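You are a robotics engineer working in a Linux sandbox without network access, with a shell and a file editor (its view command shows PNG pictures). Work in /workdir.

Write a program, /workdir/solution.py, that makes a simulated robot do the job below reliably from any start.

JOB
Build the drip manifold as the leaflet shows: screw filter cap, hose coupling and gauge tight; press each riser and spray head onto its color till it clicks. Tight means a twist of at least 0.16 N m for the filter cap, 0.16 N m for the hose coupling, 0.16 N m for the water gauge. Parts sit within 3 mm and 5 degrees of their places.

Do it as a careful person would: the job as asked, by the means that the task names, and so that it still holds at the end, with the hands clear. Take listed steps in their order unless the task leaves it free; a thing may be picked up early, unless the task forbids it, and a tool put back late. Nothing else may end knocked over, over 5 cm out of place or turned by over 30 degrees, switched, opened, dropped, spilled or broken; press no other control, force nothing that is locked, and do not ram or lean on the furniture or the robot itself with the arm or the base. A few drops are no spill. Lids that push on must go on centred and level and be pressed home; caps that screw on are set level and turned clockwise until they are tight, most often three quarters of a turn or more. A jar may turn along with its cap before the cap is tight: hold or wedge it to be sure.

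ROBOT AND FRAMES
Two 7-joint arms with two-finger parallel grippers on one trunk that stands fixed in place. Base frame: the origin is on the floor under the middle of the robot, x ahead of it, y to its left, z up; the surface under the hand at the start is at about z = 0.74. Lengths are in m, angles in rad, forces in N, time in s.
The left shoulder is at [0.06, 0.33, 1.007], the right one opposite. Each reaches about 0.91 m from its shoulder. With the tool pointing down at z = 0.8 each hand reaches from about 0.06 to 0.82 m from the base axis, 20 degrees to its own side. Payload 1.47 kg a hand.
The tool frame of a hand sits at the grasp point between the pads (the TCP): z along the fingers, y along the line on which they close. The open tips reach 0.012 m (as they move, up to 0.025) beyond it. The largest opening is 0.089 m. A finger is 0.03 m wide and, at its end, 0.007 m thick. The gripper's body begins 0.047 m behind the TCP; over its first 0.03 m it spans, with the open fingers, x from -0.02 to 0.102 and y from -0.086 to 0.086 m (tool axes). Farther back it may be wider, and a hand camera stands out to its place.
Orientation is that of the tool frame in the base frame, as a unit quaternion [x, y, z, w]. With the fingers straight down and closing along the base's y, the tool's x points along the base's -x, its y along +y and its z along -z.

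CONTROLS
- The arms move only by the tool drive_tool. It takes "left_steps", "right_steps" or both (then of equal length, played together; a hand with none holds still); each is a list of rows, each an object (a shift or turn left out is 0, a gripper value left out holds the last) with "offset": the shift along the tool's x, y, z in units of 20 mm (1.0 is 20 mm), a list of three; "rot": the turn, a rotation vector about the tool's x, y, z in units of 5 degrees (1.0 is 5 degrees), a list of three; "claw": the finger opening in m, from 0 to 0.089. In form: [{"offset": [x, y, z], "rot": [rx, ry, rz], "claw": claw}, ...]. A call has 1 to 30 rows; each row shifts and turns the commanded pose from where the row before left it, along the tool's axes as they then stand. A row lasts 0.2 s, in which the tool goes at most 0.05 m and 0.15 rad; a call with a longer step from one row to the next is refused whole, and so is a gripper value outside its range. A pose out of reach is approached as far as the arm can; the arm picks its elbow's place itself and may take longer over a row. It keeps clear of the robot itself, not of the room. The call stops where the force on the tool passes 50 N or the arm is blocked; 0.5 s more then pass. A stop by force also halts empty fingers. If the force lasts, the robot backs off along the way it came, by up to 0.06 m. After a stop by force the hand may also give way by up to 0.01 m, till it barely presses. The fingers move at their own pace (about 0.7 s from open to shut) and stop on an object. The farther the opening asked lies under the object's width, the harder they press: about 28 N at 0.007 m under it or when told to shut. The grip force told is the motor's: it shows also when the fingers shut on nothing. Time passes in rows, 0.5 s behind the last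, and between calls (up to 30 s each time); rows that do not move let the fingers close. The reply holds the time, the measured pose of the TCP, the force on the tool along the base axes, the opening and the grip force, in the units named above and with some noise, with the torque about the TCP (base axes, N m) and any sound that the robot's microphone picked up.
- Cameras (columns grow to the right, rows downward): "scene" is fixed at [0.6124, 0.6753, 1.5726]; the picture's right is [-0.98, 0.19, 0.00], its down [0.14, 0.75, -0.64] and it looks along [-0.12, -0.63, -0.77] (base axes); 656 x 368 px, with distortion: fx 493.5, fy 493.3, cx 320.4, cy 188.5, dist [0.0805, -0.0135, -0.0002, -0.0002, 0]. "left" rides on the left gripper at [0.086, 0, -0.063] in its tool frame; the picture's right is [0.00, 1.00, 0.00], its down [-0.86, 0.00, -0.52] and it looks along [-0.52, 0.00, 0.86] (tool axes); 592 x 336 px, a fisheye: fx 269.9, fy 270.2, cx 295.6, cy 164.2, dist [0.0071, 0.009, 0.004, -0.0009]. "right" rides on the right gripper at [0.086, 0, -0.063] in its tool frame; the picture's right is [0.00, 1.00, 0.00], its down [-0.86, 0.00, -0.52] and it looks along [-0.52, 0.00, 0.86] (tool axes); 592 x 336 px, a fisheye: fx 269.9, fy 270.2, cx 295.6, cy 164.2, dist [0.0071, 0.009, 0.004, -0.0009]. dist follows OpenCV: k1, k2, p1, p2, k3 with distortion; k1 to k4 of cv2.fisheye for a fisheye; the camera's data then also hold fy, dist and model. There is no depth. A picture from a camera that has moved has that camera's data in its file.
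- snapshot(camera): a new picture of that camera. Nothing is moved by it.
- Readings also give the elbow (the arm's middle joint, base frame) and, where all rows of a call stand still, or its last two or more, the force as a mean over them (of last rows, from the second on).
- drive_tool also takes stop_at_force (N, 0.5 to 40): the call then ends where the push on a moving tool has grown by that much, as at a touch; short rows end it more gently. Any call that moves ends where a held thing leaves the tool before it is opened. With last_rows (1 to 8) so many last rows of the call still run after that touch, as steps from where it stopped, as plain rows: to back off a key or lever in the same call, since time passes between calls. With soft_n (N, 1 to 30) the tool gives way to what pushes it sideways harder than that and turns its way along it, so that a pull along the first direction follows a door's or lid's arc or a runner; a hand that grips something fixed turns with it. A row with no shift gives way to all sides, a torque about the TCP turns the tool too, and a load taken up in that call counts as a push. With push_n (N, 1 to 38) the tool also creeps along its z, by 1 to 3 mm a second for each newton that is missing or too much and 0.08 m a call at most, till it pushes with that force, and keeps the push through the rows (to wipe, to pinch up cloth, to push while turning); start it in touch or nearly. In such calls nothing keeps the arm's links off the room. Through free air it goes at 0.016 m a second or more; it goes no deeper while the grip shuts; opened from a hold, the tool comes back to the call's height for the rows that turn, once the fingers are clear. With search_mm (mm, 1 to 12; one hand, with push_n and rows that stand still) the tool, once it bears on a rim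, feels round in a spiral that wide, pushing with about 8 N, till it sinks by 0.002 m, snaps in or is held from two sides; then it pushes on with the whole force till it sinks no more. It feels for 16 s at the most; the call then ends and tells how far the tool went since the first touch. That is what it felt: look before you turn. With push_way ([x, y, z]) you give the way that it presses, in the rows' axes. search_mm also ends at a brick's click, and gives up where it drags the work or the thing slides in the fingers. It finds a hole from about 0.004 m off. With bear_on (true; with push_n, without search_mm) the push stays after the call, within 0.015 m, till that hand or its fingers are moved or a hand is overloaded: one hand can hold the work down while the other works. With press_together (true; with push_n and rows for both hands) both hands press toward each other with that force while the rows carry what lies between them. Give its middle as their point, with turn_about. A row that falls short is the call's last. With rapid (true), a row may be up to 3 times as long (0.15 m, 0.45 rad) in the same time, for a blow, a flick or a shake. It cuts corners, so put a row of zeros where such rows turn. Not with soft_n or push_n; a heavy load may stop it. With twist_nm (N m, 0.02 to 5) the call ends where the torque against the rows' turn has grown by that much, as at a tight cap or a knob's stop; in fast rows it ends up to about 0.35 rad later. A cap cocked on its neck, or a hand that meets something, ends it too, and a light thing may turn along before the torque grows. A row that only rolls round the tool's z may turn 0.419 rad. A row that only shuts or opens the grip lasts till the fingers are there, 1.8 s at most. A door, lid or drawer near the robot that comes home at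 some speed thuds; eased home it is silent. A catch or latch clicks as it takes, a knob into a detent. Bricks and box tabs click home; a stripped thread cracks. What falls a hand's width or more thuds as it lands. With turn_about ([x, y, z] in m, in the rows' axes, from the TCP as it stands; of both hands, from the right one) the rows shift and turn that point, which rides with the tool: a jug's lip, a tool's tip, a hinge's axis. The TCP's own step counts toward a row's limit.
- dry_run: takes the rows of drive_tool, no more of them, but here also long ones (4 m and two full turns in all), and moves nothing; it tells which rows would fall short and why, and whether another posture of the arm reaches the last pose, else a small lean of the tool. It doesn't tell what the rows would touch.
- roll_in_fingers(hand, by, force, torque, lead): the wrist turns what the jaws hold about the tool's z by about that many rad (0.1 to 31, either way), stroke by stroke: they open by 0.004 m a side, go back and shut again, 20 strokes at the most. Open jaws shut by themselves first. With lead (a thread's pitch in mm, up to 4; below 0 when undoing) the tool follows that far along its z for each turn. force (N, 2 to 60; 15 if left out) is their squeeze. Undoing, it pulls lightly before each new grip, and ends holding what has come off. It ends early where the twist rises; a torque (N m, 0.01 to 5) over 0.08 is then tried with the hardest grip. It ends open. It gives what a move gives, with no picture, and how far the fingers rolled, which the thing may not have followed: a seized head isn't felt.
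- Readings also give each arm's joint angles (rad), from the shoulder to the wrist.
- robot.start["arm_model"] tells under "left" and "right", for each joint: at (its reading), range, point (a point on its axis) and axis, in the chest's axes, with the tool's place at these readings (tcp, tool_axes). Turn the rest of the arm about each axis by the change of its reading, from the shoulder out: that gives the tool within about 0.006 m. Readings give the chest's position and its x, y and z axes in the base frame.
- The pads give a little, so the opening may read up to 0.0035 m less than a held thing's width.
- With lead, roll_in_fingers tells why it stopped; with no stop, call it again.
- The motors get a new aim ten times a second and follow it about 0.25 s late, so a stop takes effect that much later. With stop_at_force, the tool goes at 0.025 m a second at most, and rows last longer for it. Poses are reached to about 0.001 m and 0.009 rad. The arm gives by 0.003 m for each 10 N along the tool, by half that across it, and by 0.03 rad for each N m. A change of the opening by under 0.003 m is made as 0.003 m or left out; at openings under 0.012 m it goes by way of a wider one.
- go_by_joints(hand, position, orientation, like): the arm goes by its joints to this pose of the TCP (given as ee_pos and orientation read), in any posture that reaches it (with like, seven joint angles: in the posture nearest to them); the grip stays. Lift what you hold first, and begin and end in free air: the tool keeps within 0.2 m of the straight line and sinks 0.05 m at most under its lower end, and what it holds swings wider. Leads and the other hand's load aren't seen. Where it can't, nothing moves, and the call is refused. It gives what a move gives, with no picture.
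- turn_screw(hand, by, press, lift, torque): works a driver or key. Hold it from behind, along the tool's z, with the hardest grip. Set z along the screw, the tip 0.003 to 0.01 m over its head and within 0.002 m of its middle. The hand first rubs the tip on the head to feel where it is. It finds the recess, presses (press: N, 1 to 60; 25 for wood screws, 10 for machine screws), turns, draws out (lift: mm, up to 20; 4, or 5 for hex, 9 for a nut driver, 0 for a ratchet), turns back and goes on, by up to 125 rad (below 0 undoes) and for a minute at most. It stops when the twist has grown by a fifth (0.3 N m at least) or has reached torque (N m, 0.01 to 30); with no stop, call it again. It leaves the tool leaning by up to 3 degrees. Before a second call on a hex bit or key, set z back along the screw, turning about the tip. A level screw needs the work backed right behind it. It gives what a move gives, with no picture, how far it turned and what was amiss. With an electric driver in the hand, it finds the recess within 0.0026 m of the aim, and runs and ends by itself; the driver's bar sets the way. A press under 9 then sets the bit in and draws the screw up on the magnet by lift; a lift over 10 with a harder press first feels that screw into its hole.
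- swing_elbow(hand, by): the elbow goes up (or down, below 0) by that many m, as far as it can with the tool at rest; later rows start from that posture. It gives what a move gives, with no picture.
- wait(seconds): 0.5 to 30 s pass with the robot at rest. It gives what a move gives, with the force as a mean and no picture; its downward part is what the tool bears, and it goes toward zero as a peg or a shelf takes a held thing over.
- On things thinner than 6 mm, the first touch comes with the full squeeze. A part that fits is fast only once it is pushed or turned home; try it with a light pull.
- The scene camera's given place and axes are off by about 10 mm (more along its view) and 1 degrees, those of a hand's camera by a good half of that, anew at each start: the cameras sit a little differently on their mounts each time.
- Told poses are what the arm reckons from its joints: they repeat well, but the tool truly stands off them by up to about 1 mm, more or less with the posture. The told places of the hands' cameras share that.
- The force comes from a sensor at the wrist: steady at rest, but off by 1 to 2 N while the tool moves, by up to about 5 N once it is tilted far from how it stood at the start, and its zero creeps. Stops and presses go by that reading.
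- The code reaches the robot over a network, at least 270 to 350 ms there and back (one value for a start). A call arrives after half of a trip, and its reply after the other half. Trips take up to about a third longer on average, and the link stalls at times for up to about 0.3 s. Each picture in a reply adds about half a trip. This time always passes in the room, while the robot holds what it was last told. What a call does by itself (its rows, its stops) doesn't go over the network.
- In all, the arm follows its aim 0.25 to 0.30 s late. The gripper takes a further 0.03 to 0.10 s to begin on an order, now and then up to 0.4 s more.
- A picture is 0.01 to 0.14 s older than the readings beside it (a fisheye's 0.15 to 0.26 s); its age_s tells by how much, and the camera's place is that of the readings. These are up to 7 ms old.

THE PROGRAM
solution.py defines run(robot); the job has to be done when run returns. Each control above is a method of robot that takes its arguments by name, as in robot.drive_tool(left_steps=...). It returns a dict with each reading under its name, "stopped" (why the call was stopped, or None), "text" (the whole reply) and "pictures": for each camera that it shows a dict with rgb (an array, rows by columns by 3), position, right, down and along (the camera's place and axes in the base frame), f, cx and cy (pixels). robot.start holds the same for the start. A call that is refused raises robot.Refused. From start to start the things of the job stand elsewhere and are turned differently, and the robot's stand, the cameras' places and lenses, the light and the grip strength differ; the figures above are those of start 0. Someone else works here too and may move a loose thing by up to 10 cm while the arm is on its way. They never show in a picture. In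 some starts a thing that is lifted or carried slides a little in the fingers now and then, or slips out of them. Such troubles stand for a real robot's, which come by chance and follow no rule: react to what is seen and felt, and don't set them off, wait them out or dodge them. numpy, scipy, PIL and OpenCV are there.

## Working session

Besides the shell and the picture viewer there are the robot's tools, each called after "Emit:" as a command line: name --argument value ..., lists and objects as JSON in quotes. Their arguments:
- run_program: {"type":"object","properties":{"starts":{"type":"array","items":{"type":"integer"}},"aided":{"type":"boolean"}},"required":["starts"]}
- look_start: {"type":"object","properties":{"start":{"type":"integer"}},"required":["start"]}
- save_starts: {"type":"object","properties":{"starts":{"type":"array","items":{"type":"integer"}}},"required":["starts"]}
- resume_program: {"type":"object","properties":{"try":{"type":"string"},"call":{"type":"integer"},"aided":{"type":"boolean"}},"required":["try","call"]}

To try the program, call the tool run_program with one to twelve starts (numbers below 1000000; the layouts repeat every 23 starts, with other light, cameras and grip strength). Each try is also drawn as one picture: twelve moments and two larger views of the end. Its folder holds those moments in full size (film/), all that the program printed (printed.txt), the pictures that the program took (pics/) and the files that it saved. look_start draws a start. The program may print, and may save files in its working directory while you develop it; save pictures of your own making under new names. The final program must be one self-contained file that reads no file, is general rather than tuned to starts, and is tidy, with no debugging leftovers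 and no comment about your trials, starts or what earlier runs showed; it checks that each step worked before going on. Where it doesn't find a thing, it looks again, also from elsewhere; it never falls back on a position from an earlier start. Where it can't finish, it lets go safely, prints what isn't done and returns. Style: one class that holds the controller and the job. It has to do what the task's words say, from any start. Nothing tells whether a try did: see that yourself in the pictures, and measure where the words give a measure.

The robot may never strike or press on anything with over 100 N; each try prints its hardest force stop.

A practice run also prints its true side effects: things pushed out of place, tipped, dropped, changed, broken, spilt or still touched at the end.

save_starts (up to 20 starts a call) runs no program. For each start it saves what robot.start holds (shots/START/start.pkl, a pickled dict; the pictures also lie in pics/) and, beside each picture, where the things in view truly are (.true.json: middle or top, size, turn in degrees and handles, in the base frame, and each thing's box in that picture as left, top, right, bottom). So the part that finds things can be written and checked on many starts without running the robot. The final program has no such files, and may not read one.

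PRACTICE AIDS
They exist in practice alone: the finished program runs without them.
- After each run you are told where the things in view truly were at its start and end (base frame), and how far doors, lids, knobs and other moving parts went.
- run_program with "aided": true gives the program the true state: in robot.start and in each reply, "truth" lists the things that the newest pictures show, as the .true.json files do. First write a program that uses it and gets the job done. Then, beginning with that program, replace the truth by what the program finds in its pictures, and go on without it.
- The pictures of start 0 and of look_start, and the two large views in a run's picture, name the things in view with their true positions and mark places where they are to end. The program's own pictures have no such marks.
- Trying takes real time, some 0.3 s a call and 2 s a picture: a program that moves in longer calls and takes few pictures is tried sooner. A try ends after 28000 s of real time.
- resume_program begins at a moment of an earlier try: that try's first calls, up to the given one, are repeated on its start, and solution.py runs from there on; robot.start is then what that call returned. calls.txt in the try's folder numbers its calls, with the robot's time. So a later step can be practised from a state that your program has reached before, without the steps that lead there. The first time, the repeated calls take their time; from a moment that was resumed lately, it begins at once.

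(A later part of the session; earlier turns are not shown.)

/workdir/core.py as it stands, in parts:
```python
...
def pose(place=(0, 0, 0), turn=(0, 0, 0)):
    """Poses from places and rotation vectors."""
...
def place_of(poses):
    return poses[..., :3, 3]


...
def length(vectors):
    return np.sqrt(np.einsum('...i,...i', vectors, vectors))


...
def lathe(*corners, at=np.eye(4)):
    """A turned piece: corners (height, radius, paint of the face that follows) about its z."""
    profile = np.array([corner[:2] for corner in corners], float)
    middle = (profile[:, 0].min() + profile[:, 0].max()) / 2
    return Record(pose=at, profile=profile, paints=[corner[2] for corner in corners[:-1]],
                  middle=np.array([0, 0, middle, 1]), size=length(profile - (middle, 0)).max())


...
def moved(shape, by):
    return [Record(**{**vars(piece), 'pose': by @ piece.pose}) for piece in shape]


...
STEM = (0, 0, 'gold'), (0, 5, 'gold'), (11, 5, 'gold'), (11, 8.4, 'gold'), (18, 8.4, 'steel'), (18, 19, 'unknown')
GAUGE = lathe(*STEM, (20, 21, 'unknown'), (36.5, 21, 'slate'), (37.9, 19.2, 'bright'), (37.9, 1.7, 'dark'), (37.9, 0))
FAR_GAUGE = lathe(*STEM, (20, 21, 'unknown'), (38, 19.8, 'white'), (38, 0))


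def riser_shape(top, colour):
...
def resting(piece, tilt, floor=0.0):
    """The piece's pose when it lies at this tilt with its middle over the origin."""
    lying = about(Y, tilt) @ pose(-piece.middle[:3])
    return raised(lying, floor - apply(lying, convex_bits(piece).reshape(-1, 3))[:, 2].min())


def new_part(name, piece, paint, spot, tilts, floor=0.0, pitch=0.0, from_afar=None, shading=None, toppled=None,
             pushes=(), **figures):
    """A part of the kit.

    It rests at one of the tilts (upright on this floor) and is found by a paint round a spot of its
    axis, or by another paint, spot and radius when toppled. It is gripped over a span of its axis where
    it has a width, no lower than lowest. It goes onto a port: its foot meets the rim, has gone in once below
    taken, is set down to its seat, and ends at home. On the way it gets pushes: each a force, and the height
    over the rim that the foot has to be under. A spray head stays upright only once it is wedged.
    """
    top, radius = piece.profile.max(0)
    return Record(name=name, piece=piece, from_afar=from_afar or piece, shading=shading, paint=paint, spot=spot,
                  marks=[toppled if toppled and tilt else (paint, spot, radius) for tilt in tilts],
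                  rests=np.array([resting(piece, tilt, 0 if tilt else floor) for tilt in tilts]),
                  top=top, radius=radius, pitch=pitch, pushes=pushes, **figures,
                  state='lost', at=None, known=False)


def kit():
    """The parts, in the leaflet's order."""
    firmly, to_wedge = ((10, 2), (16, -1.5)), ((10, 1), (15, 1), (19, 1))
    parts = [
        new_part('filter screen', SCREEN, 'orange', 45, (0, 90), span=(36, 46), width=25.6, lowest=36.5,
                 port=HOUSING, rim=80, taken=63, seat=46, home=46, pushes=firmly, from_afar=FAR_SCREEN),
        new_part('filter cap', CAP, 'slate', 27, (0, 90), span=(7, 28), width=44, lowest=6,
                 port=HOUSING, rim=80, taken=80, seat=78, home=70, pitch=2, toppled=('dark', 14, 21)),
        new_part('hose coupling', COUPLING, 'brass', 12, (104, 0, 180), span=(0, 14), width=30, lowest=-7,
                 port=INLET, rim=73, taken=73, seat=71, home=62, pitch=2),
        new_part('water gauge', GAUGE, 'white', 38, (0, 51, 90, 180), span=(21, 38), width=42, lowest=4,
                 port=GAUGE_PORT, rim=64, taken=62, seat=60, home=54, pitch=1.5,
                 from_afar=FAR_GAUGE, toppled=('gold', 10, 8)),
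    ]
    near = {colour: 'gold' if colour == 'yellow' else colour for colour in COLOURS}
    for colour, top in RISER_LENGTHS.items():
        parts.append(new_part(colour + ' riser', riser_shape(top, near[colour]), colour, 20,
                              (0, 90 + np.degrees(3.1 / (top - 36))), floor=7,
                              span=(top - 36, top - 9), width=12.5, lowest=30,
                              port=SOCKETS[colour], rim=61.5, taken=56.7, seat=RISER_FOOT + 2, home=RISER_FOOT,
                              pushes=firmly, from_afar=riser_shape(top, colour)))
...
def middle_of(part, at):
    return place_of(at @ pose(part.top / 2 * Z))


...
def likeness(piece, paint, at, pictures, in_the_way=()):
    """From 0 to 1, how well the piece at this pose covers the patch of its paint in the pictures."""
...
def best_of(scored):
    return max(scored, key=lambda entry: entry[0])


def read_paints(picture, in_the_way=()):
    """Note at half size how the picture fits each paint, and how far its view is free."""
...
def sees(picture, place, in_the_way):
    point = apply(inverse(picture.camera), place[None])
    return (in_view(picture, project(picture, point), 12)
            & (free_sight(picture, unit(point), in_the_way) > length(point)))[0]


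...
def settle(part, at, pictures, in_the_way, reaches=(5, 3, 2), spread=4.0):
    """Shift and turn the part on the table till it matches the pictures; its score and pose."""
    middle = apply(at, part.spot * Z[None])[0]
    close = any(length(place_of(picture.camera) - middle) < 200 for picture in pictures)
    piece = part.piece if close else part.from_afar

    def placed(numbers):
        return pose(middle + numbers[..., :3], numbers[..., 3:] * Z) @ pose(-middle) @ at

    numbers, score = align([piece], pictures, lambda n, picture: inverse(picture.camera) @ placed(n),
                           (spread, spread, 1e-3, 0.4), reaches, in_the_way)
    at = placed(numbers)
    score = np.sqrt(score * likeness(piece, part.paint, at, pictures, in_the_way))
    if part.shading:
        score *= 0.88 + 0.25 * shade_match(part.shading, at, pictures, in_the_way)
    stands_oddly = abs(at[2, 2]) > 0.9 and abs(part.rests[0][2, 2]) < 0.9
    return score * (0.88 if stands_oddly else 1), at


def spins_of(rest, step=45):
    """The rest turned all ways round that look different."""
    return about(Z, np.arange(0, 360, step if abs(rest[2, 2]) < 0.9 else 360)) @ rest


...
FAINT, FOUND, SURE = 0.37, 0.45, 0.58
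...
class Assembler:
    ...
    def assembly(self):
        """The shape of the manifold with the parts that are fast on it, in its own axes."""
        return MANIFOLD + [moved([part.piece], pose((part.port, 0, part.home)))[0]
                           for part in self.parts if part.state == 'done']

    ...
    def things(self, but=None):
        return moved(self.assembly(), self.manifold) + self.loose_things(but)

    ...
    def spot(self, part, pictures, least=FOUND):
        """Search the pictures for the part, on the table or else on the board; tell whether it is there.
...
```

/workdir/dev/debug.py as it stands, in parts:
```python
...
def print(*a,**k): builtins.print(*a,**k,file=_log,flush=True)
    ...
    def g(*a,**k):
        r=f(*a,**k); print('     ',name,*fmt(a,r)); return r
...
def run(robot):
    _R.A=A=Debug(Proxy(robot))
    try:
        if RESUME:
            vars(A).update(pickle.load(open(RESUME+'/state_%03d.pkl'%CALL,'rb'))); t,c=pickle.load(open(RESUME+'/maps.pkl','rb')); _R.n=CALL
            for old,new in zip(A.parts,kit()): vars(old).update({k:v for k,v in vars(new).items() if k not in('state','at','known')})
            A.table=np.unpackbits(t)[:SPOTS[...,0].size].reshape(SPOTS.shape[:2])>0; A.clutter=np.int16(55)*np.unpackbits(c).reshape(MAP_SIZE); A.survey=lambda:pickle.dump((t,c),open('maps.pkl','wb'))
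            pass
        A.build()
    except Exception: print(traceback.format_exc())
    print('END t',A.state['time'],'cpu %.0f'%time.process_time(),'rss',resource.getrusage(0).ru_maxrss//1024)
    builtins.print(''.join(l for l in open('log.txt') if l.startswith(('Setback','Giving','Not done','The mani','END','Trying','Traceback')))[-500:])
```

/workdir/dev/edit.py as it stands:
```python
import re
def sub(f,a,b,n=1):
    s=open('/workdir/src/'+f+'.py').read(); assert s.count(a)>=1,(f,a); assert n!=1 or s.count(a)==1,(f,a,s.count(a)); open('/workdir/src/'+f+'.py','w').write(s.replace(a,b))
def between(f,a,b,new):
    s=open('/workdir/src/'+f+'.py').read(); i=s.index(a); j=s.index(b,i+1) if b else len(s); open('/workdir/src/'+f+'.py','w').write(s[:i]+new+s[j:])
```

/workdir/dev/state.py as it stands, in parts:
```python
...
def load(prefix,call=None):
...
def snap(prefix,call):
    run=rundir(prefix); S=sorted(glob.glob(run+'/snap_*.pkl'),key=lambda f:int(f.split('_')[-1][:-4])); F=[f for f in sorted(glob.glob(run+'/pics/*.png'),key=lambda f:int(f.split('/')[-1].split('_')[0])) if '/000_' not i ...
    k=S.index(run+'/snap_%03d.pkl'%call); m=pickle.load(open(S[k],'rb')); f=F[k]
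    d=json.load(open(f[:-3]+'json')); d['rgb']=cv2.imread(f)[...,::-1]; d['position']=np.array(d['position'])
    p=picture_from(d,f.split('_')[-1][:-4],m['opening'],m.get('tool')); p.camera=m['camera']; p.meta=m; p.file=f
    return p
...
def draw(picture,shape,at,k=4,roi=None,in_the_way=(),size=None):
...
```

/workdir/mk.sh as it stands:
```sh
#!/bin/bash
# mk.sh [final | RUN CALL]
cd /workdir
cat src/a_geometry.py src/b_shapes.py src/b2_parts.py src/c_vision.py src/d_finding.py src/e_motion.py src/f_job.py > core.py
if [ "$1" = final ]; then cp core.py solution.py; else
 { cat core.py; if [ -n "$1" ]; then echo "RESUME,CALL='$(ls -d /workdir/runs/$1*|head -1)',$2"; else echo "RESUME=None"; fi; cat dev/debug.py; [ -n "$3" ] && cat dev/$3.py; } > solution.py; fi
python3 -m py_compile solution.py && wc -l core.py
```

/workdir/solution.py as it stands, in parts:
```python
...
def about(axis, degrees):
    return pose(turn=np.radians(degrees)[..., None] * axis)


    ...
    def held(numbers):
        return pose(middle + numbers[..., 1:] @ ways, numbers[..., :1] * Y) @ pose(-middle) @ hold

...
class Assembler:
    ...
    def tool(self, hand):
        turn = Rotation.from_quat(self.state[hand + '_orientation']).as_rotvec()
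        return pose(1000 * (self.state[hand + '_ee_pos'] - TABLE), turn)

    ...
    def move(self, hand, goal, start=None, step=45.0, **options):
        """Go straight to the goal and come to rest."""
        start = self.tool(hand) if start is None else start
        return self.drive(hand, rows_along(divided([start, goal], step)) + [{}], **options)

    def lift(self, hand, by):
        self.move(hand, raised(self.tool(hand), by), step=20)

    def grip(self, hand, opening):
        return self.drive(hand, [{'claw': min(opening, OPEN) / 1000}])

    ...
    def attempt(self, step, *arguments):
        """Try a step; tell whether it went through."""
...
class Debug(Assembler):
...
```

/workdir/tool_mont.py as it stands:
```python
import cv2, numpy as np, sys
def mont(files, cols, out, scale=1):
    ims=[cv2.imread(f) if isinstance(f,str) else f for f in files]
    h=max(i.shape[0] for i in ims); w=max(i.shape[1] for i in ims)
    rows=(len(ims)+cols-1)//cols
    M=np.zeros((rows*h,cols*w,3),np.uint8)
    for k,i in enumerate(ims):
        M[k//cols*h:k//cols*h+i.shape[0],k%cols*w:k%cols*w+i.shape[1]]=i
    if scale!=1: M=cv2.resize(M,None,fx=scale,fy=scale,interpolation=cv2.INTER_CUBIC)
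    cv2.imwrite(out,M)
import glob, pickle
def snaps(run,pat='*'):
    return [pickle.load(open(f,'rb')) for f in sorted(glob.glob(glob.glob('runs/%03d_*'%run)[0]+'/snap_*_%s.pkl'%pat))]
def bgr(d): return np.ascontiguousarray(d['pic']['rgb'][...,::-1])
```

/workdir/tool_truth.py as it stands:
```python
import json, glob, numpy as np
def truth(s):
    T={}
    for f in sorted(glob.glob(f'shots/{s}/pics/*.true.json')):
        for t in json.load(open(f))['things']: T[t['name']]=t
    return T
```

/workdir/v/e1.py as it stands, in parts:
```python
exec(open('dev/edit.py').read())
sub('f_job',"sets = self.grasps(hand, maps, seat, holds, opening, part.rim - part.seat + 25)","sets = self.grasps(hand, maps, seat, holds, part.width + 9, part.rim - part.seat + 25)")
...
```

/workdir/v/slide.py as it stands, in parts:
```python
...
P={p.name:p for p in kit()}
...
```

View /workdir/v/a.png

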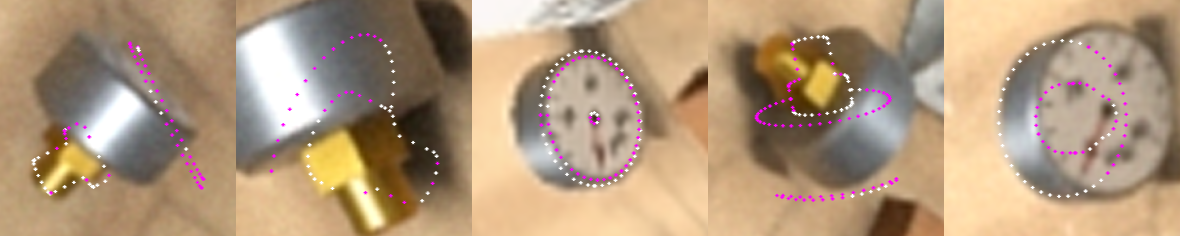

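```bash
cd /workdir && cat > v/e.py <<'E'
exec(open('dev/edit.py').read())
sub('b2_parts',"""FAR_GAUGE = lathe(*STEM, (20, 21, 'unknown'), (38, 19.8, 'white'), (38, 0))
""","""FAR_GAUGE = lathe(*STEM, (20, 21, 'unknown'), (38, 19.8, 'white'), (38, 0))
LYING_GAUGE = lathe(*STEM[:-1], (18, 19, 'steel'), (20, 21, 'steel'), (37, 21, 'steel'), (38, 19.8, 'steel'), (38, 0))
""")
sub('b2_parts',"""from_afar=None, shading=None, toppled=None,
             pushes=(), **figures):""","""from_afar=None, lying=None, shading=None,
             toppled=None, pushes=(), **figures):""")
sub('b2_parts',"""    return Record(name=name, piece=piece, from_afar=from_afar or piece, shading=shading, paint=paint, spot=spot,
                  marks=""","""    return Record(name=name, piece=piece, from_afar=from_afar or piece, lying=lying, shading=shading,
                  paint=paint, spot=spot,
                  marks=""")
sub('b2_parts',"from_afar=FAR_GAUGE, toppled=('gold', 10, 8)),","from_afar=FAR_GAUGE, lying=LYING_GAUGE, toppled=('steel', 26, 16)),")
sub('d_finding',"""    piece = part.piece if close else part.from_afar
""","""    stands = abs(at[2, 2]) > 0.9
    piece = part.lying if part.lying and not stands else part.piece if close else part.from_afar
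""")
sub('d_finding',"""    stands_oddly = abs(at[2, 2]) > 0.9 and abs(part.rests[0][2, 2]) < 0.9
""","""    stands_oddly = stands and abs(part.rests[0][2, 2]) < 0.9
""")
E
python3 v/e.py; ./mk.sh; cat > v/t.py <<'E'
exec(open('dev/state.py').read())
ims=[]
def test(run,state,calls,true):
    A=load(run,state); part=A.P['water gauge']; part.known=True
    for c in calls:
        p=snap(run,c); A.manifold=p.meta['manifold']; read_paints(p,moved(A.assembly(),A.manifold)+A.fixtures)
        L=[]; g=globals(); s0=search
        def sp(*a): r=s0(*a); L.append(r); return r
        g['search']=sp; A.spot(part,[p],SURE); g['search']=s0
        others=A.things(part); t=np.array(true,float)
        s,at=best_of(settle(part,q,[p],others,(6,3,2)) for r in part.rests for q in pose(t*(1,1,0))@spins_of(r,30))
        print(c,'vis',sees(p,t,others),'d %.0f'%length(place_of(p.camera)-t),'at-true %.2f'%s,at[:3,2],'| found',*(('%.2f'%a,None if b is None else int(length(middle_of(part,b)-t)),None if b is None else b[:3,2].round(1).tolist()) for a,b in L))
        if sees(p,t,others) and len(ims)<20: ims.append(draw(p,[part.lying if abs(at[2,2])<.9 else part.piece],at,size=200))
test('039_start45',208,[212,216,219,225,228,231,237,240,244,248,251,255,258,261,264,267,270,274,277],(677,360,21))
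test('026_start12',227,[227,230,232,235],(439,122,21))
test('026_start12',227,[201,204,211,213],(467,27,19))
ims+=[ims[0]*0]*(-len(ims)%6)
cv2.imwrite('v/a.png',np.vstack([np.hstack(ims[k:k+6]) for k in range(0,len(ims),6)]))
E
ls runs/026_start12/state_*; ./py v/t.py
```

```text
1782 core.py
runs/026_start12/state_198.pkl
runs/026_start12/state_201.pkl
runs/026_start12/state_205.pkl
runs/026_start12/state_217.pkl
runs/026_start12/state_223.pkl
runs/026_start12/state_228.pkl
runs/026_start12/state_236.pkl
runs/026_start12/state_245.pkl
212 vis True d 291 at-true 0.74 [-0.18 -0.98  0.  ] | found ('0.73', 1, [-0.2, -1.0, 0.0])
216 vis True d 211 at-true 0.59 [-0.16 -0.99  0.  ] | found ('0.56', 0, [-0.2, -1.0, 0.0]) ('0.38', 85, [-0.4, -0.7, 0.6])
219 vis True d 339 at-true 0.78 [-0.16 -0.99  0.  ] | found ('0.78', 0, [-0.2, -1.0, 0.0])
225 vis True d 589 at-true 0.78 [-0.13 -0.99  0.  ] | found ('0.77', 10, [0.1, -0.8, 0.6])
228 vis False d 515 at-true 0.00 [0. 0. 1.] | found ('0.66', 654, [0.3, 1.0, 0.0])
231 vis True d 612 at-true 0.81 [ 0.08 -0.77  0.63] | found ('0.81', 6, [0.2, -0.7, 0.6])
237 vis False d 192 at-true 0.00 [0. 0. 1.] | found ('0.30', 238, [-0.8, -0.1, 0.6]) ('0.00', None, None)
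240 vis False d 322 at-true 0.00 [0. 0. 1.] | found ('0.50', 290, [1.0, 0.1, 0.0]) ('0.00', None, None)
244 vis True d 187 at-true 0.73 [-0.18 -0.98  0.  ] | found ('0.73', 0, [-0.2, -1.0, 0.0])
248 vis False d 182 at-true 0.00 [0. 0. 1.] | found ('0.33', 294, [-0.1, -1.0, 0.0]) ('0.00', None, None)
251 vis True d 358 at-true 0.48 [-0.1 -1.   0. ] | found ('0.63', 298, [0.9, 0.4, 0.0])
255 vis True d 360 at-true 0.82 [-0.18 -0.76  0.63] | found ('0.83', 6, [-0.1, -0.8, 0.6])
258 vis False d 444 at-true 0.00 [0. 0. 1.] | found ('0.49', 422, [1.0, -0.1, 0.0]) ('0.39', 379, [0.7, -0.4, 0.6])
261 vis False d 375 at-true 0.64 [-0.74 -0.25  0.63] | found ('0.52', 397, [1.0, -0.0, 0.0]) ('0.00', None, None)
264 vis True d 415 at-true 0.78 [-0.07 -1.    0.  ] | found ('0.76', 1, [-0.1, -1.0, 0.0])
267 vis False d 436 at-true 0.00 [0. 0. 1.] | found ('0.52', 593, [1.0, 0.1, 0.0]) ('0.35', 378, [0.2, -0.8, 0.6])
270 vis True d 389 at-true 0.77 [-0.18 -0.98  0.  ] | found ('0.76', 0, [-0.2, -1.0, 0.0])
274 vis True d 212 at-true 0.62 [-0.18 -0.98  0.  ] | found ('0.66', 0, [-0.2, -1.0, 0.0])
277 vis True d 290 at-true 0.64 [-0.03 -1.    0.  ] | found ('0.61', 3, [-0.0, -1.0, 0.0])Traceback (most recent call last):
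  File "/workdir/v/t.py", line 15, in <module>
    test('026_start12',227,[227,230,232,235],(439,122,21))
    ~~~~^^^^^^^^^^^^^^^^^^^^^^^^^^^^^^^^^^^^^^^^^^^^^^^^^^
  File "/workdir/v/t.py", line 4, in test
    A=load(run,state); part=A.P['water gauge']; part.known=True
  File "<string>", line 20, in load
FileNotFoundError: [Errno 2] No such file or directory: 'runs/026_start12/state_227.pkl'
```

View /workdir/v/a.png

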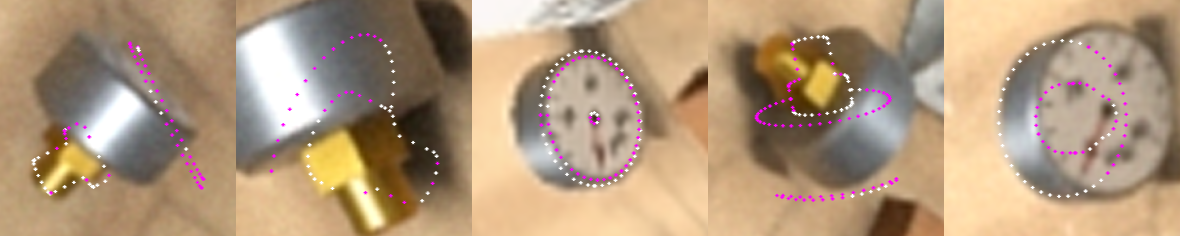

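```bash
cd /workdir && sed -i "s/test('026_start12',227/test('026_start12',223/g" v/t.py && python3 - <<'E'
s=open('/workdir/v/t.py').read()
s=s.replace("        if sees(p,t,others) and len(ims)<20: ims.append(draw(p,[part.lying if abs(at[2,2])<.9 else part.piece],at,size=200))",
"""        if c in (212,216,251,274,230,232,211): ims.append(draw(p,[part.lying if abs(at[2,2])<.9 else part.piece],at,size=200))
        for a,b in L:
            if a>.48 and length(middle_of(part,b)-t)>20: ims.append(draw(p,[part.lying if abs(b[2,2])<.9 else part.piece],b,size=200,roi=((0,0,20),30)))""")
open('/workdir/v/t.py','w').write(s)
E
./py v/t.py | tail -8
```

```text
227 vis True d 181 at-true 0.30 [-0.76  0.14  0.63] | found ('0.53', 108, [0.2, 1.0, 0.0]) ('0.38', 73, [0.0, -0.8, 0.6])
230 vis True d 180 at-true 0.64 [ 0.36 -0.93  0.  ] | found ('0.66', 3, [0.3, -0.9, 0.0])
232 vis True d 138 at-true 0.27 [ 0.33 -0.94  0.  ] | found ('0.48', 161, [0.7, -0.4, 0.6]) ('0.45', 194, [1.0, 0.3, 0.0])
235 vis True d 114 at-true 0.28 [ 0.26 -0.73  0.63] | found ('0.44', 183, [1.0, 0.2, 0.0]) ('0.00', None, None)
201 vis False d 299 at-true 0.21 [-0.99  0.12  0.  ] | found ('0.55', 79, [0.2, 0.7, 0.6]) ('0.27', 77, [0.0, 0.8, 0.6])
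204 vis True d 179 at-true 0.22 [-0.94 -0.33  0.  ] | found ('0.40', 153, [0.1, -1.0, 0.0]) ('0.63', 187, [-0.9, -0.4, 0.0])
211 vis True d 178 at-true 0.43 [-0.98  0.2   0.  ] | found ('0.58', 73, [0.6, -0.5, 0.6])
213 vis True d 138 at-true 0.35 [ 0.  0. -1.] | found ('0.52', 194, [1.0, -0.1, 0.0]) ('0.52', 159, [-1.0, 0.3, 0.0])
```

View /workdir/v/a.png

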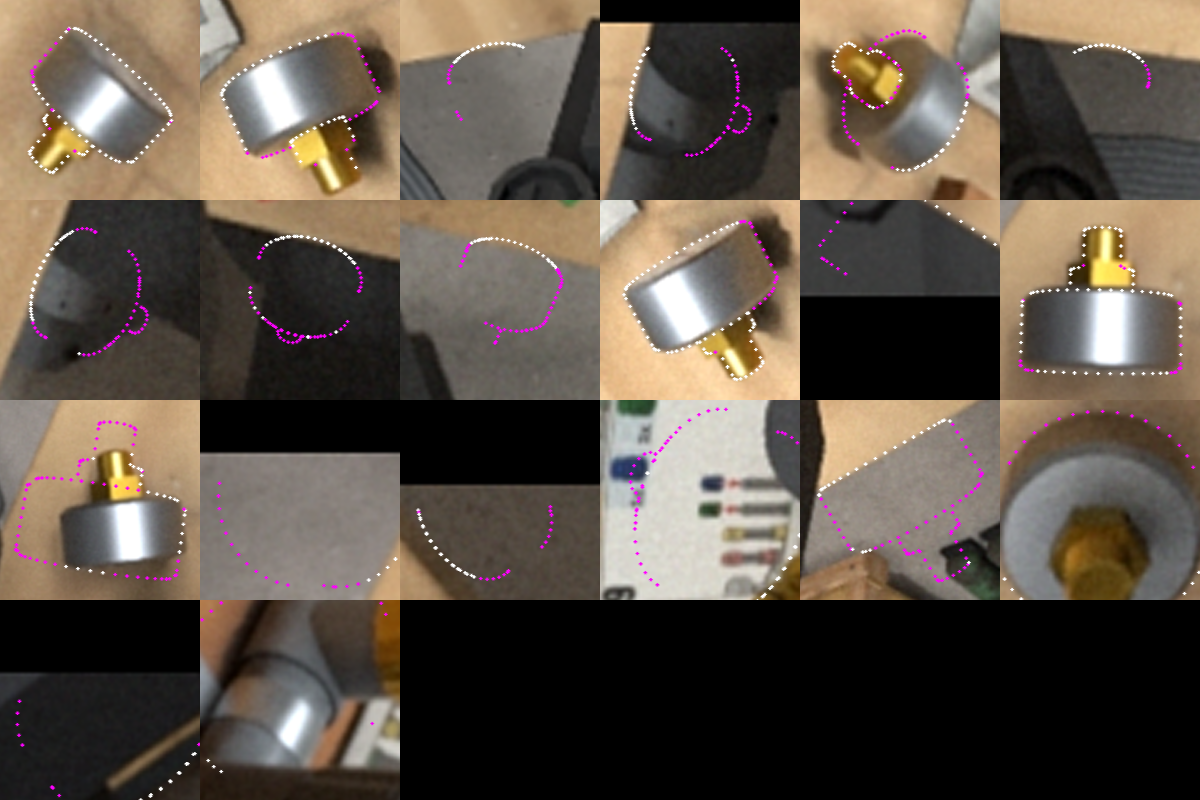

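```bash
cd /workdir && cat > v/e.py <<'E'
exec(open('dev/edit.py').read())
between('b2_parts','def new_part(','def kit():','''def new_part(name, piece, paint, spot, tilts, floor=0.0, pitch=0.0, pushes=(), from_afar=None, lying=None,
             shading=None, marks=(), **figures):
    """A part of the kit.

    It rests at one of the tilts (upright on this floor) and is found by a paint round a spot of its axis,
    unless marks give another paint, spot and radius for that tilt. It may look like another piece from afar,
    or like another piece and paint when lying. It is gripped over a span of its axis where it has a width,
    no lower than lowest. It goes onto a port: its foot meets the rim, has gone in once below taken, is set
    down to its seat, and ends at home. On the way it gets pushes: each a force, and the height over the rim
    that the foot has to be under. A spray head stays upright only once it is wedged.
    """
    top, radius = piece.profile.max(0)
    return Record(name=name, piece=piece, paint=paint, spot=spot, top=top, radius=radius, pitch=pitch, pushes=pushes,
                  from_afar=from_afar or piece, lying=lying, shading=shading, **figures,
                  marks=[dict(marks).get(tilt, (paint, spot, radius)) for tilt in tilts],
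                  rests=np.array([resting(piece, tilt, 0 if tilt else floor) for tilt in tilts]),
                  state='lost', at=None, known=False)


''')
sub('b2_parts',"toppled=('dark', 14, 21)),","marks={90: ('dark', 14, 21)}),")
sub('b2_parts',"from_afar=FAR_GAUGE, lying=LYING_GAUGE, toppled=('steel', 26, 16)),","""from_afar=FAR_GAUGE, lying=(LYING_GAUGE, 'steel'),
                 marks={51: ('steel', 28, 16), 90: ('steel', 28, 16), 180: ('gold', 10, 8)}),""")
sub('d_finding',"""    piece = part.lying if part.lying and not stands else part.piece if close else part.from_afar
""","""    piece, paint = part.lying if part.lying and not stands else (part.piece if close else part.from_afar, part.paint)
""")
sub('d_finding',"np.sqrt(score * likeness(piece, part.paint, at, pictures, in_the_way))","np.sqrt(score * likeness(piece, paint, at, pictures, in_the_way))")
E
python3 v/e.py; ./mk.sh; sed -i 's/part.lying if/part.lying[0] if/g' v/t.py; ./py v/t.py; ls runs/026_start12/pics | head -8; ls runs/026_start12/snap*|head -5; ls runs/025_start12 | head -5
```

```text
1783 core.py
212 vis True d 291 at-true 0.73 [-0.18 -0.98  0.  ] | found ('0.72', 1, [-0.2, -1.0, 0.0])
216 vis True d 211 at-true 0.58 [-0.16 -0.99  0.  ] | found ('0.54', 0, [-0.1, -1.0, 0.0]) ('0.30', 78, [-0.6, -0.8, 0.0])
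219 vis True d 339 at-true 0.77 [-0.16 -0.99  0.  ] | found ('0.77', 0, [-0.2, -1.0, 0.0])
225 vis True d 589 at-true 0.77 [-0.13 -0.99  0.  ] | found ('0.75', 10, [0.1, -0.8, 0.6])
228 vis False d 515 at-true 0.00 [0. 0. 1.] | found ('0.58', 656, [0.2, 1.0, 0.0]) ('0.37', 356, [-0.2, -1.0, 0.0])
231 vis True d 612 at-true 0.79 [ 0.08 -0.77  0.63] | found ('0.78', 5, [0.1, -0.8, 0.6])
237 vis False d 192 at-true 0.00 [0. 0. 1.] | found ('0.34', 333, [0.8, -0.1, 0.6]) ('0.00', None, None)
240 vis False d 322 at-true 0.00 [0. 0. 1.] | found ('0.35', 325, [0.0, 0.0, 1.0]) ('0.00', None, None)
244 vis True d 187 at-true 0.73 [-0.18 -0.98  0.  ] | found ('0.73', 0, [-0.2, -1.0, 0.0])
248 vis False d 182 at-true 0.00 [0. 0. 1.] | found ('0.35', 240, [-0.6, -0.5, 0.6]) ('0.00', None, None)
251 vis True d 358 at-true 0.46 [-0.1 -1.   0. ] | found ('0.55', 299, [0.9, 0.3, 0.0]) ('0.35', 335, [0.4, -0.7, 0.6])
255 vis True d 360 at-true 0.81 [-0.18 -0.76  0.63] | found ('0.82', 5, [-0.1, -0.8, 0.6])
258 vis False d 444 at-true 0.00 [0. 0. 1.] | found ('0.35', 543, [1.0, 0.2, 0.0]) ('0.35', 379, [0.3, -0.7, 0.6])
261 vis False d 375 at-true 0.63 [-0.74 -0.25  0.63] | found ('0.40', 322, [1.0, 0.0, 0.0]) ('0.22', 491, [0.0, -0.0, -1.0])
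264 vis True d 415 at-true 0.77 [-0.07 -1.    0.  ] | found ('0.75', 1, [-0.1, -1.0, 0.0])
267 vis False d 436 at-true 0.00 [0. 0. 1.] | found ('0.38', 598, [1.0, 0.1, 0.0]) ('0.40', 391, [1.0, -0.1, 0.0])
270 vis True d 389 at-true 0.76 [-0.18 -0.98  0.  ] | found ('0.76', 0, [-0.2, -1.0, 0.0])
274 vis True d 212 at-true 0.61 [-0.18 -0.98  0.  ] | found ('0.66', 0, [-0.2, -1.0, 0.0])
277 vis True d 290 at-true 0.63 [-0.03 -1.    0.  ] | found ('0.61', 3, [-0.0, -1.0, 0.0])
227 vis True d 181 at-true 0.26 [-0.76  0.14  0.63] | found ('0.41', 89, [-0.4, 0.6, 0.6]) ('0.40', 87, [0.2, 0.8, 0.6])
230 vis True d 180 at-true 0.60 [ 0.36 -0.93  0.  ] | found ('0.62', 3, [0.3, -0.9, 0.0])
232 vis True d 138 at-true 0.22 [ 0.33 -0.94  0.  ] | found ('0.48', 165, [-0.5, 0.6, 0.6]) ('0.44', 165, [-0.5, 0.9, 0.0])
235 vis True d 114 at-true 0.25 [ 0.26 -0.73  0.63] | found ('0.37', 128, [0.7, -0.4, 0.6]) ('0.00', None, None)
201 vis False d 299 at-true 0.13 [ 0.21 -0.75  0.63] | found ('0.42', 112, [-0.8, -0.2, 0.6]) ('0.30', 120, [0.2, -1.0, 0.0])
204 vis True d 179 at-true 0.16 [-0.94 -0.33  0.  ] | found ('0.42', 154, [0.1, -1.0, 0.0]) ('0.62', 194, [-0.8, 0.1, 0.6])
211 vis True d 178 at-true 0.31 [ 0.77 -0.12  0.63] | found ('0.58', 73, [0.6, -0.5, 0.6]) ('0.47', 127, [-1.0, 0.2, 0.0])
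213 vis True d 138 at-true 0.35 [ 0.  0. -1.] | found ('0.35', 194, [1.0, -0.1, 0.0]) ('0.53', 159, [-1.0, 0.3, 0.0])
235_left.json
235_left.png
238_left.json
238_left.png
241_left.json
241_left.png
249_right.json
249_right.png
runs/026_start12/snap_201.pkl
runs/026_start12/snap_204.pkl
runs/026_start12/snap_211.pkl
runs/026_start12/snap_213.pkl
runs/026_start12/snap_216.pkl
calls.txt
film
film.png
log.txt
maps.pkl
```

```bash
cd /workdir && ls runs/026_start12/pics | wc -l; ls runs/026_start12/snap* | wc -l; ls runs/026_start12/pics | grep png | tr '\n' ' '; echo; grep -n "snapshot" runs/026_start12/log.txt | cut -c1-120 | head -20
```

```text
26
12
235_left.png 238_left.png 241_left.png 249_right.png 251_right.png 254_right.png 266_right.png 269_right.png 271_right.png 275_right.png 279_right.png 281_right.png 293_left.png 
3:201 snapshot left TRUE man [623.  39.] -92.0 TRUE part [467.  27.  19.] 83.0 180
8:204 snapshot left TRUE man [623.  39.] -92.0 TRUE part [467.  27.  19.] 83.0 180
16:211 snapshot right TRUE man [623.  39.] -92.0 TRUE part [467.  27.  19.] 83.0 180
19:213 snapshot right TRUE man [623.  39.] -92.0 TRUE part [467.  27.  19.] 83.0 180
23:216 snapshot right TRUE man [623.  39.] -92.0 TRUE part [466.  26.  19.] 83.0 180
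36:227 snapshot right TRUE man [623.  39.] -92.0 TRUE part [440. 122.  21.] 29.0 90
42:230 snapshot right TRUE man [623.  39.] -92.0 TRUE part [440. 122.  21.] 29.0 90
45:232 snapshot right TRUE man [623.  39.] -92.0 TRUE part [440. 122.  21.] 29.0 90
49:235 snapshot right TRUE man [623.  39.] -92.0 TRUE part [438. 122.  21.] 27.0 90
53:239 snapshot right TRUE man [623.  39.] -92.0 TRUE part [623.  54. 108.] 39.0 2
57:241 snapshot right TRUE man [623.  39.] -92.0 TRUE part [622.  54.  88.] 39.0 1
71:252 snapshot left TRUE man [623.  39.] -92.0 TRUE part [623.  54.  79.] 39.0 0
```

```bash
cd /workdir && sed -i 's/f=F\[k\]$/f=F[k+len(F)-len(S)]/' dev/state.py && grep -c "len(F)-len(S)" dev/state.py && sed -i "s/^test('039/#test('039/" v/t.py && ./py v/t.py; cat > v/t2.py <<'E'
exec(open('dev/state.py').read())
A=load('039_start45',208); part=A.P['water gauge']; part.known=True; ims=[]
for c in (228,251):
    p=snap('039_start45',c); read_paints(p,moved(A.assembly(),A.manifold)+A.fixtures); A.spot(part,[p]); at=part.at
    print(middle_of(part,at),likeness(LYING_GAUGE,'steel',at,[p],A.things(part)))
    ims.append(draw(p,[LYING_GAUGE],at,size=300,roi=((0,0,20),40)))
cv2.imwrite('v/a.png',np.hstack(ims))
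E
./py v/t2.py
```

```text
1
227 vis True d 181 at-true 0.63 [ 0.49 -0.87  0.  ] | found ('0.64', 0, [0.5, -0.9, 0.0])
230 vis True d 180 at-true 0.69 [ 0.49 -0.87  0.  ] | found ('0.69', 0, [0.5, -0.9, 0.0])
232 vis True d 138 at-true 0.60 [ 0.49 -0.87  0.  ] | found ('0.59', 0, [0.5, -0.9, 0.0])
235 vis True d 114 at-true 0.55 [ 0.46 -0.89  0.  ] | found ('0.55', 1, [0.5, -0.9, 0.0]) ('0.00', None, None)
201 vis True d 299 at-true 0.65 [0.15 0.76 0.63] | found ('0.65', 7, [0.2, 0.8, 0.6])
204 vis True d 179 at-true 0.66 [ 0. -0. -1.] | found ('0.67', 0, [0.0, -0.0, -1.0])
211 vis True d 178 at-true 0.71 [ 0. -0. -1.] | found ('0.69', 0, [0.0, -0.0, -1.0])
213 vis True d 138 at-true 0.57 [ 0. -0. -1.] | found ('0.58', 1, [0.0, -0.0, -1.0])
[ 475.1  -264.42   21.  ] 0.6579258933309733
[385.72 291.12  21.  ] 0.6554332708490057
```

View /workdir/v/a.png

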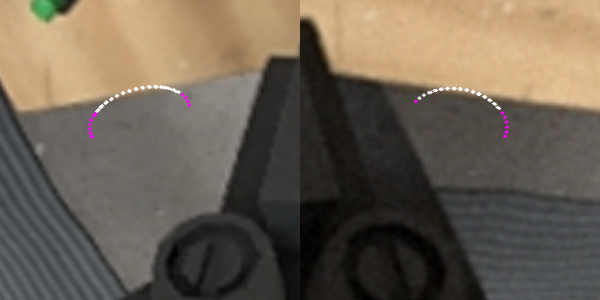

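```bash
cd /workdir && cat > dev/until.py <<'E'

_fit=Debug.fit
def _f(s,part):
    r=_fit(s,part); return r and part.name!=UNTIL
Debug.fit=_f
E
./mk.sh 039_start45 208 until && echo "UNTIL='red riser'" >> solution.py
```

```text
1783 core.py
```

Emit:
resume_program --try "039_start45" --call 208 --aided true

```text
start 45: the program ran to its end; ended at 667 s after 129 calls; force stops 0; side effects: none; picture: runs/040_start45/film.png
truly, at the start (base frame, m): drip manifold middle [0.607, 0.13, 0.78], turned -94.0 degrees; filter screen middle [0.68, 0.36, 0.763], turned 96.0 degrees; filter cap middle [0.471, 0.366, 0.754], turned -111.0 degrees; hose coupling middle [0.503, 0.084, 0.753], turned 127.0 degrees; water gauge middle [0.684, 0.422, 0.759], turned -95.0 degrees; red riser middle [0.503, -0.022, 0.748], turned -42.0 degrees; red spray head middle [0.436, 0.11, 0.748], turned -54.0 degrees; yellow riser middle [0.687, -0.149, 0.787], turned -87.0 degrees; yellow spray head middle [0.556, 0.404, 0.748], turned 84.0 degrees; green riser middle [0.525, -0.157, 0.795], turned -87.0 degrees; green spray head middle [0.443, -0.174, 0.748], turned -33.0 degrees; blue riser middle [0.633, -0.152, 0.802], turned -87.0 degrees; blue spray head middle [0.563, -0.084, 0.748], turned 73.0 degrees; gauge block middle [0.505, 0.22, 0.748], turned -90.0 degrees; riser block middle [0.606, -0.153, 0.749], turned -87.0 degrees; manifold leaflet middle [0.786, 0.108, 0.873], turned -91.0 degrees
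truly, at the end (base frame, m): drip manifold middle [0.607, 0.132, 0.78], turned -94.0 degrees; filter cap middle [0.613, 0.217, 0.824], turned -85.0 degrees; hose coupling middle [0.618, 0.282, 0.822], turned 96.0 degrees; water gauge middle [0.608, 0.147, 0.813], turned -102.0 degrees; red riser middle [0.604, 0.092, 0.823], turned -179.0 degrees; red spray head middle [0.436, 0.11, 0.748], turned -54.0 degrees; yellow riser middle [0.687, -0.149, 0.787], turned -87.0 degrees; yellow spray head middle [0.556, 0.404, 0.748], turned 84.0 degrees; green riser middle [0.525, -0.157, 0.795], turned -87.0 degrees; green spray head middle [0.443, -0.174, 0.748], turned -33.0 degrees; blue riser middle [0.633, -0.152, 0.802], turned -87.0 degrees; blue spray head middle [0.563, -0.084, 0.748], turned 73.0 degrees
Not done: yellow riser, green riser, blue riser, red spray head, yellow spray head, green spray head, blue spray head.
END t 667.1 cpu 11 rss 116
```

```bash
cd /workdir; cat > dev/drop.py <<'E'

DROPPED=set(); _pick=Debug.pick; _fit=Debug.fit
def _p(s,part):
    _pick(s,part)
    if s.held and part.name not in DROPPED:
        DROPPED.add(part.name); hand=s.held.hand; rng=np.random.default_rng(int(1000*s.state['time']))
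        s.lift(hand,12); tool=s.tool(hand)
        s.move(hand,tool@about(Y,rng.choice([-1,1])*rng.uniform(10,32)),stop_at_force=3)
        s.held=None; s.grip(hand,part.width+25); s.lift(hand,30); s.grip(hand,0)
        part.state,part.at,s.fumbled='lost',s.tool(hand),hand
        raise RuntimeError('DROP '+part.name)
def _f(s,part):
    if 'head' in part.name and [p for p in s.parts if p.name==part.name.split()[0]+' riser'][0].state!='done': return True
    r=_fit(s,part)
    if not r:
        print('Giving up',part.name)
        for step in (s.put_down,s.let_go):
            if s.held: s.attempt(step)
    return True
Debug.pick=_p; Debug.fit=_f
E
./mk.sh "" "" drop; sed -i "s/if l.startswith(('Setback','Giving','Not done','The mani','END','Trying','Traceback')))\[-500:\]/if l.startswith(('Giving','Not done','The mani','END','Traceback')))[-300:]/" solution.py dev/debug.py
```

```text
1783 core.py
```

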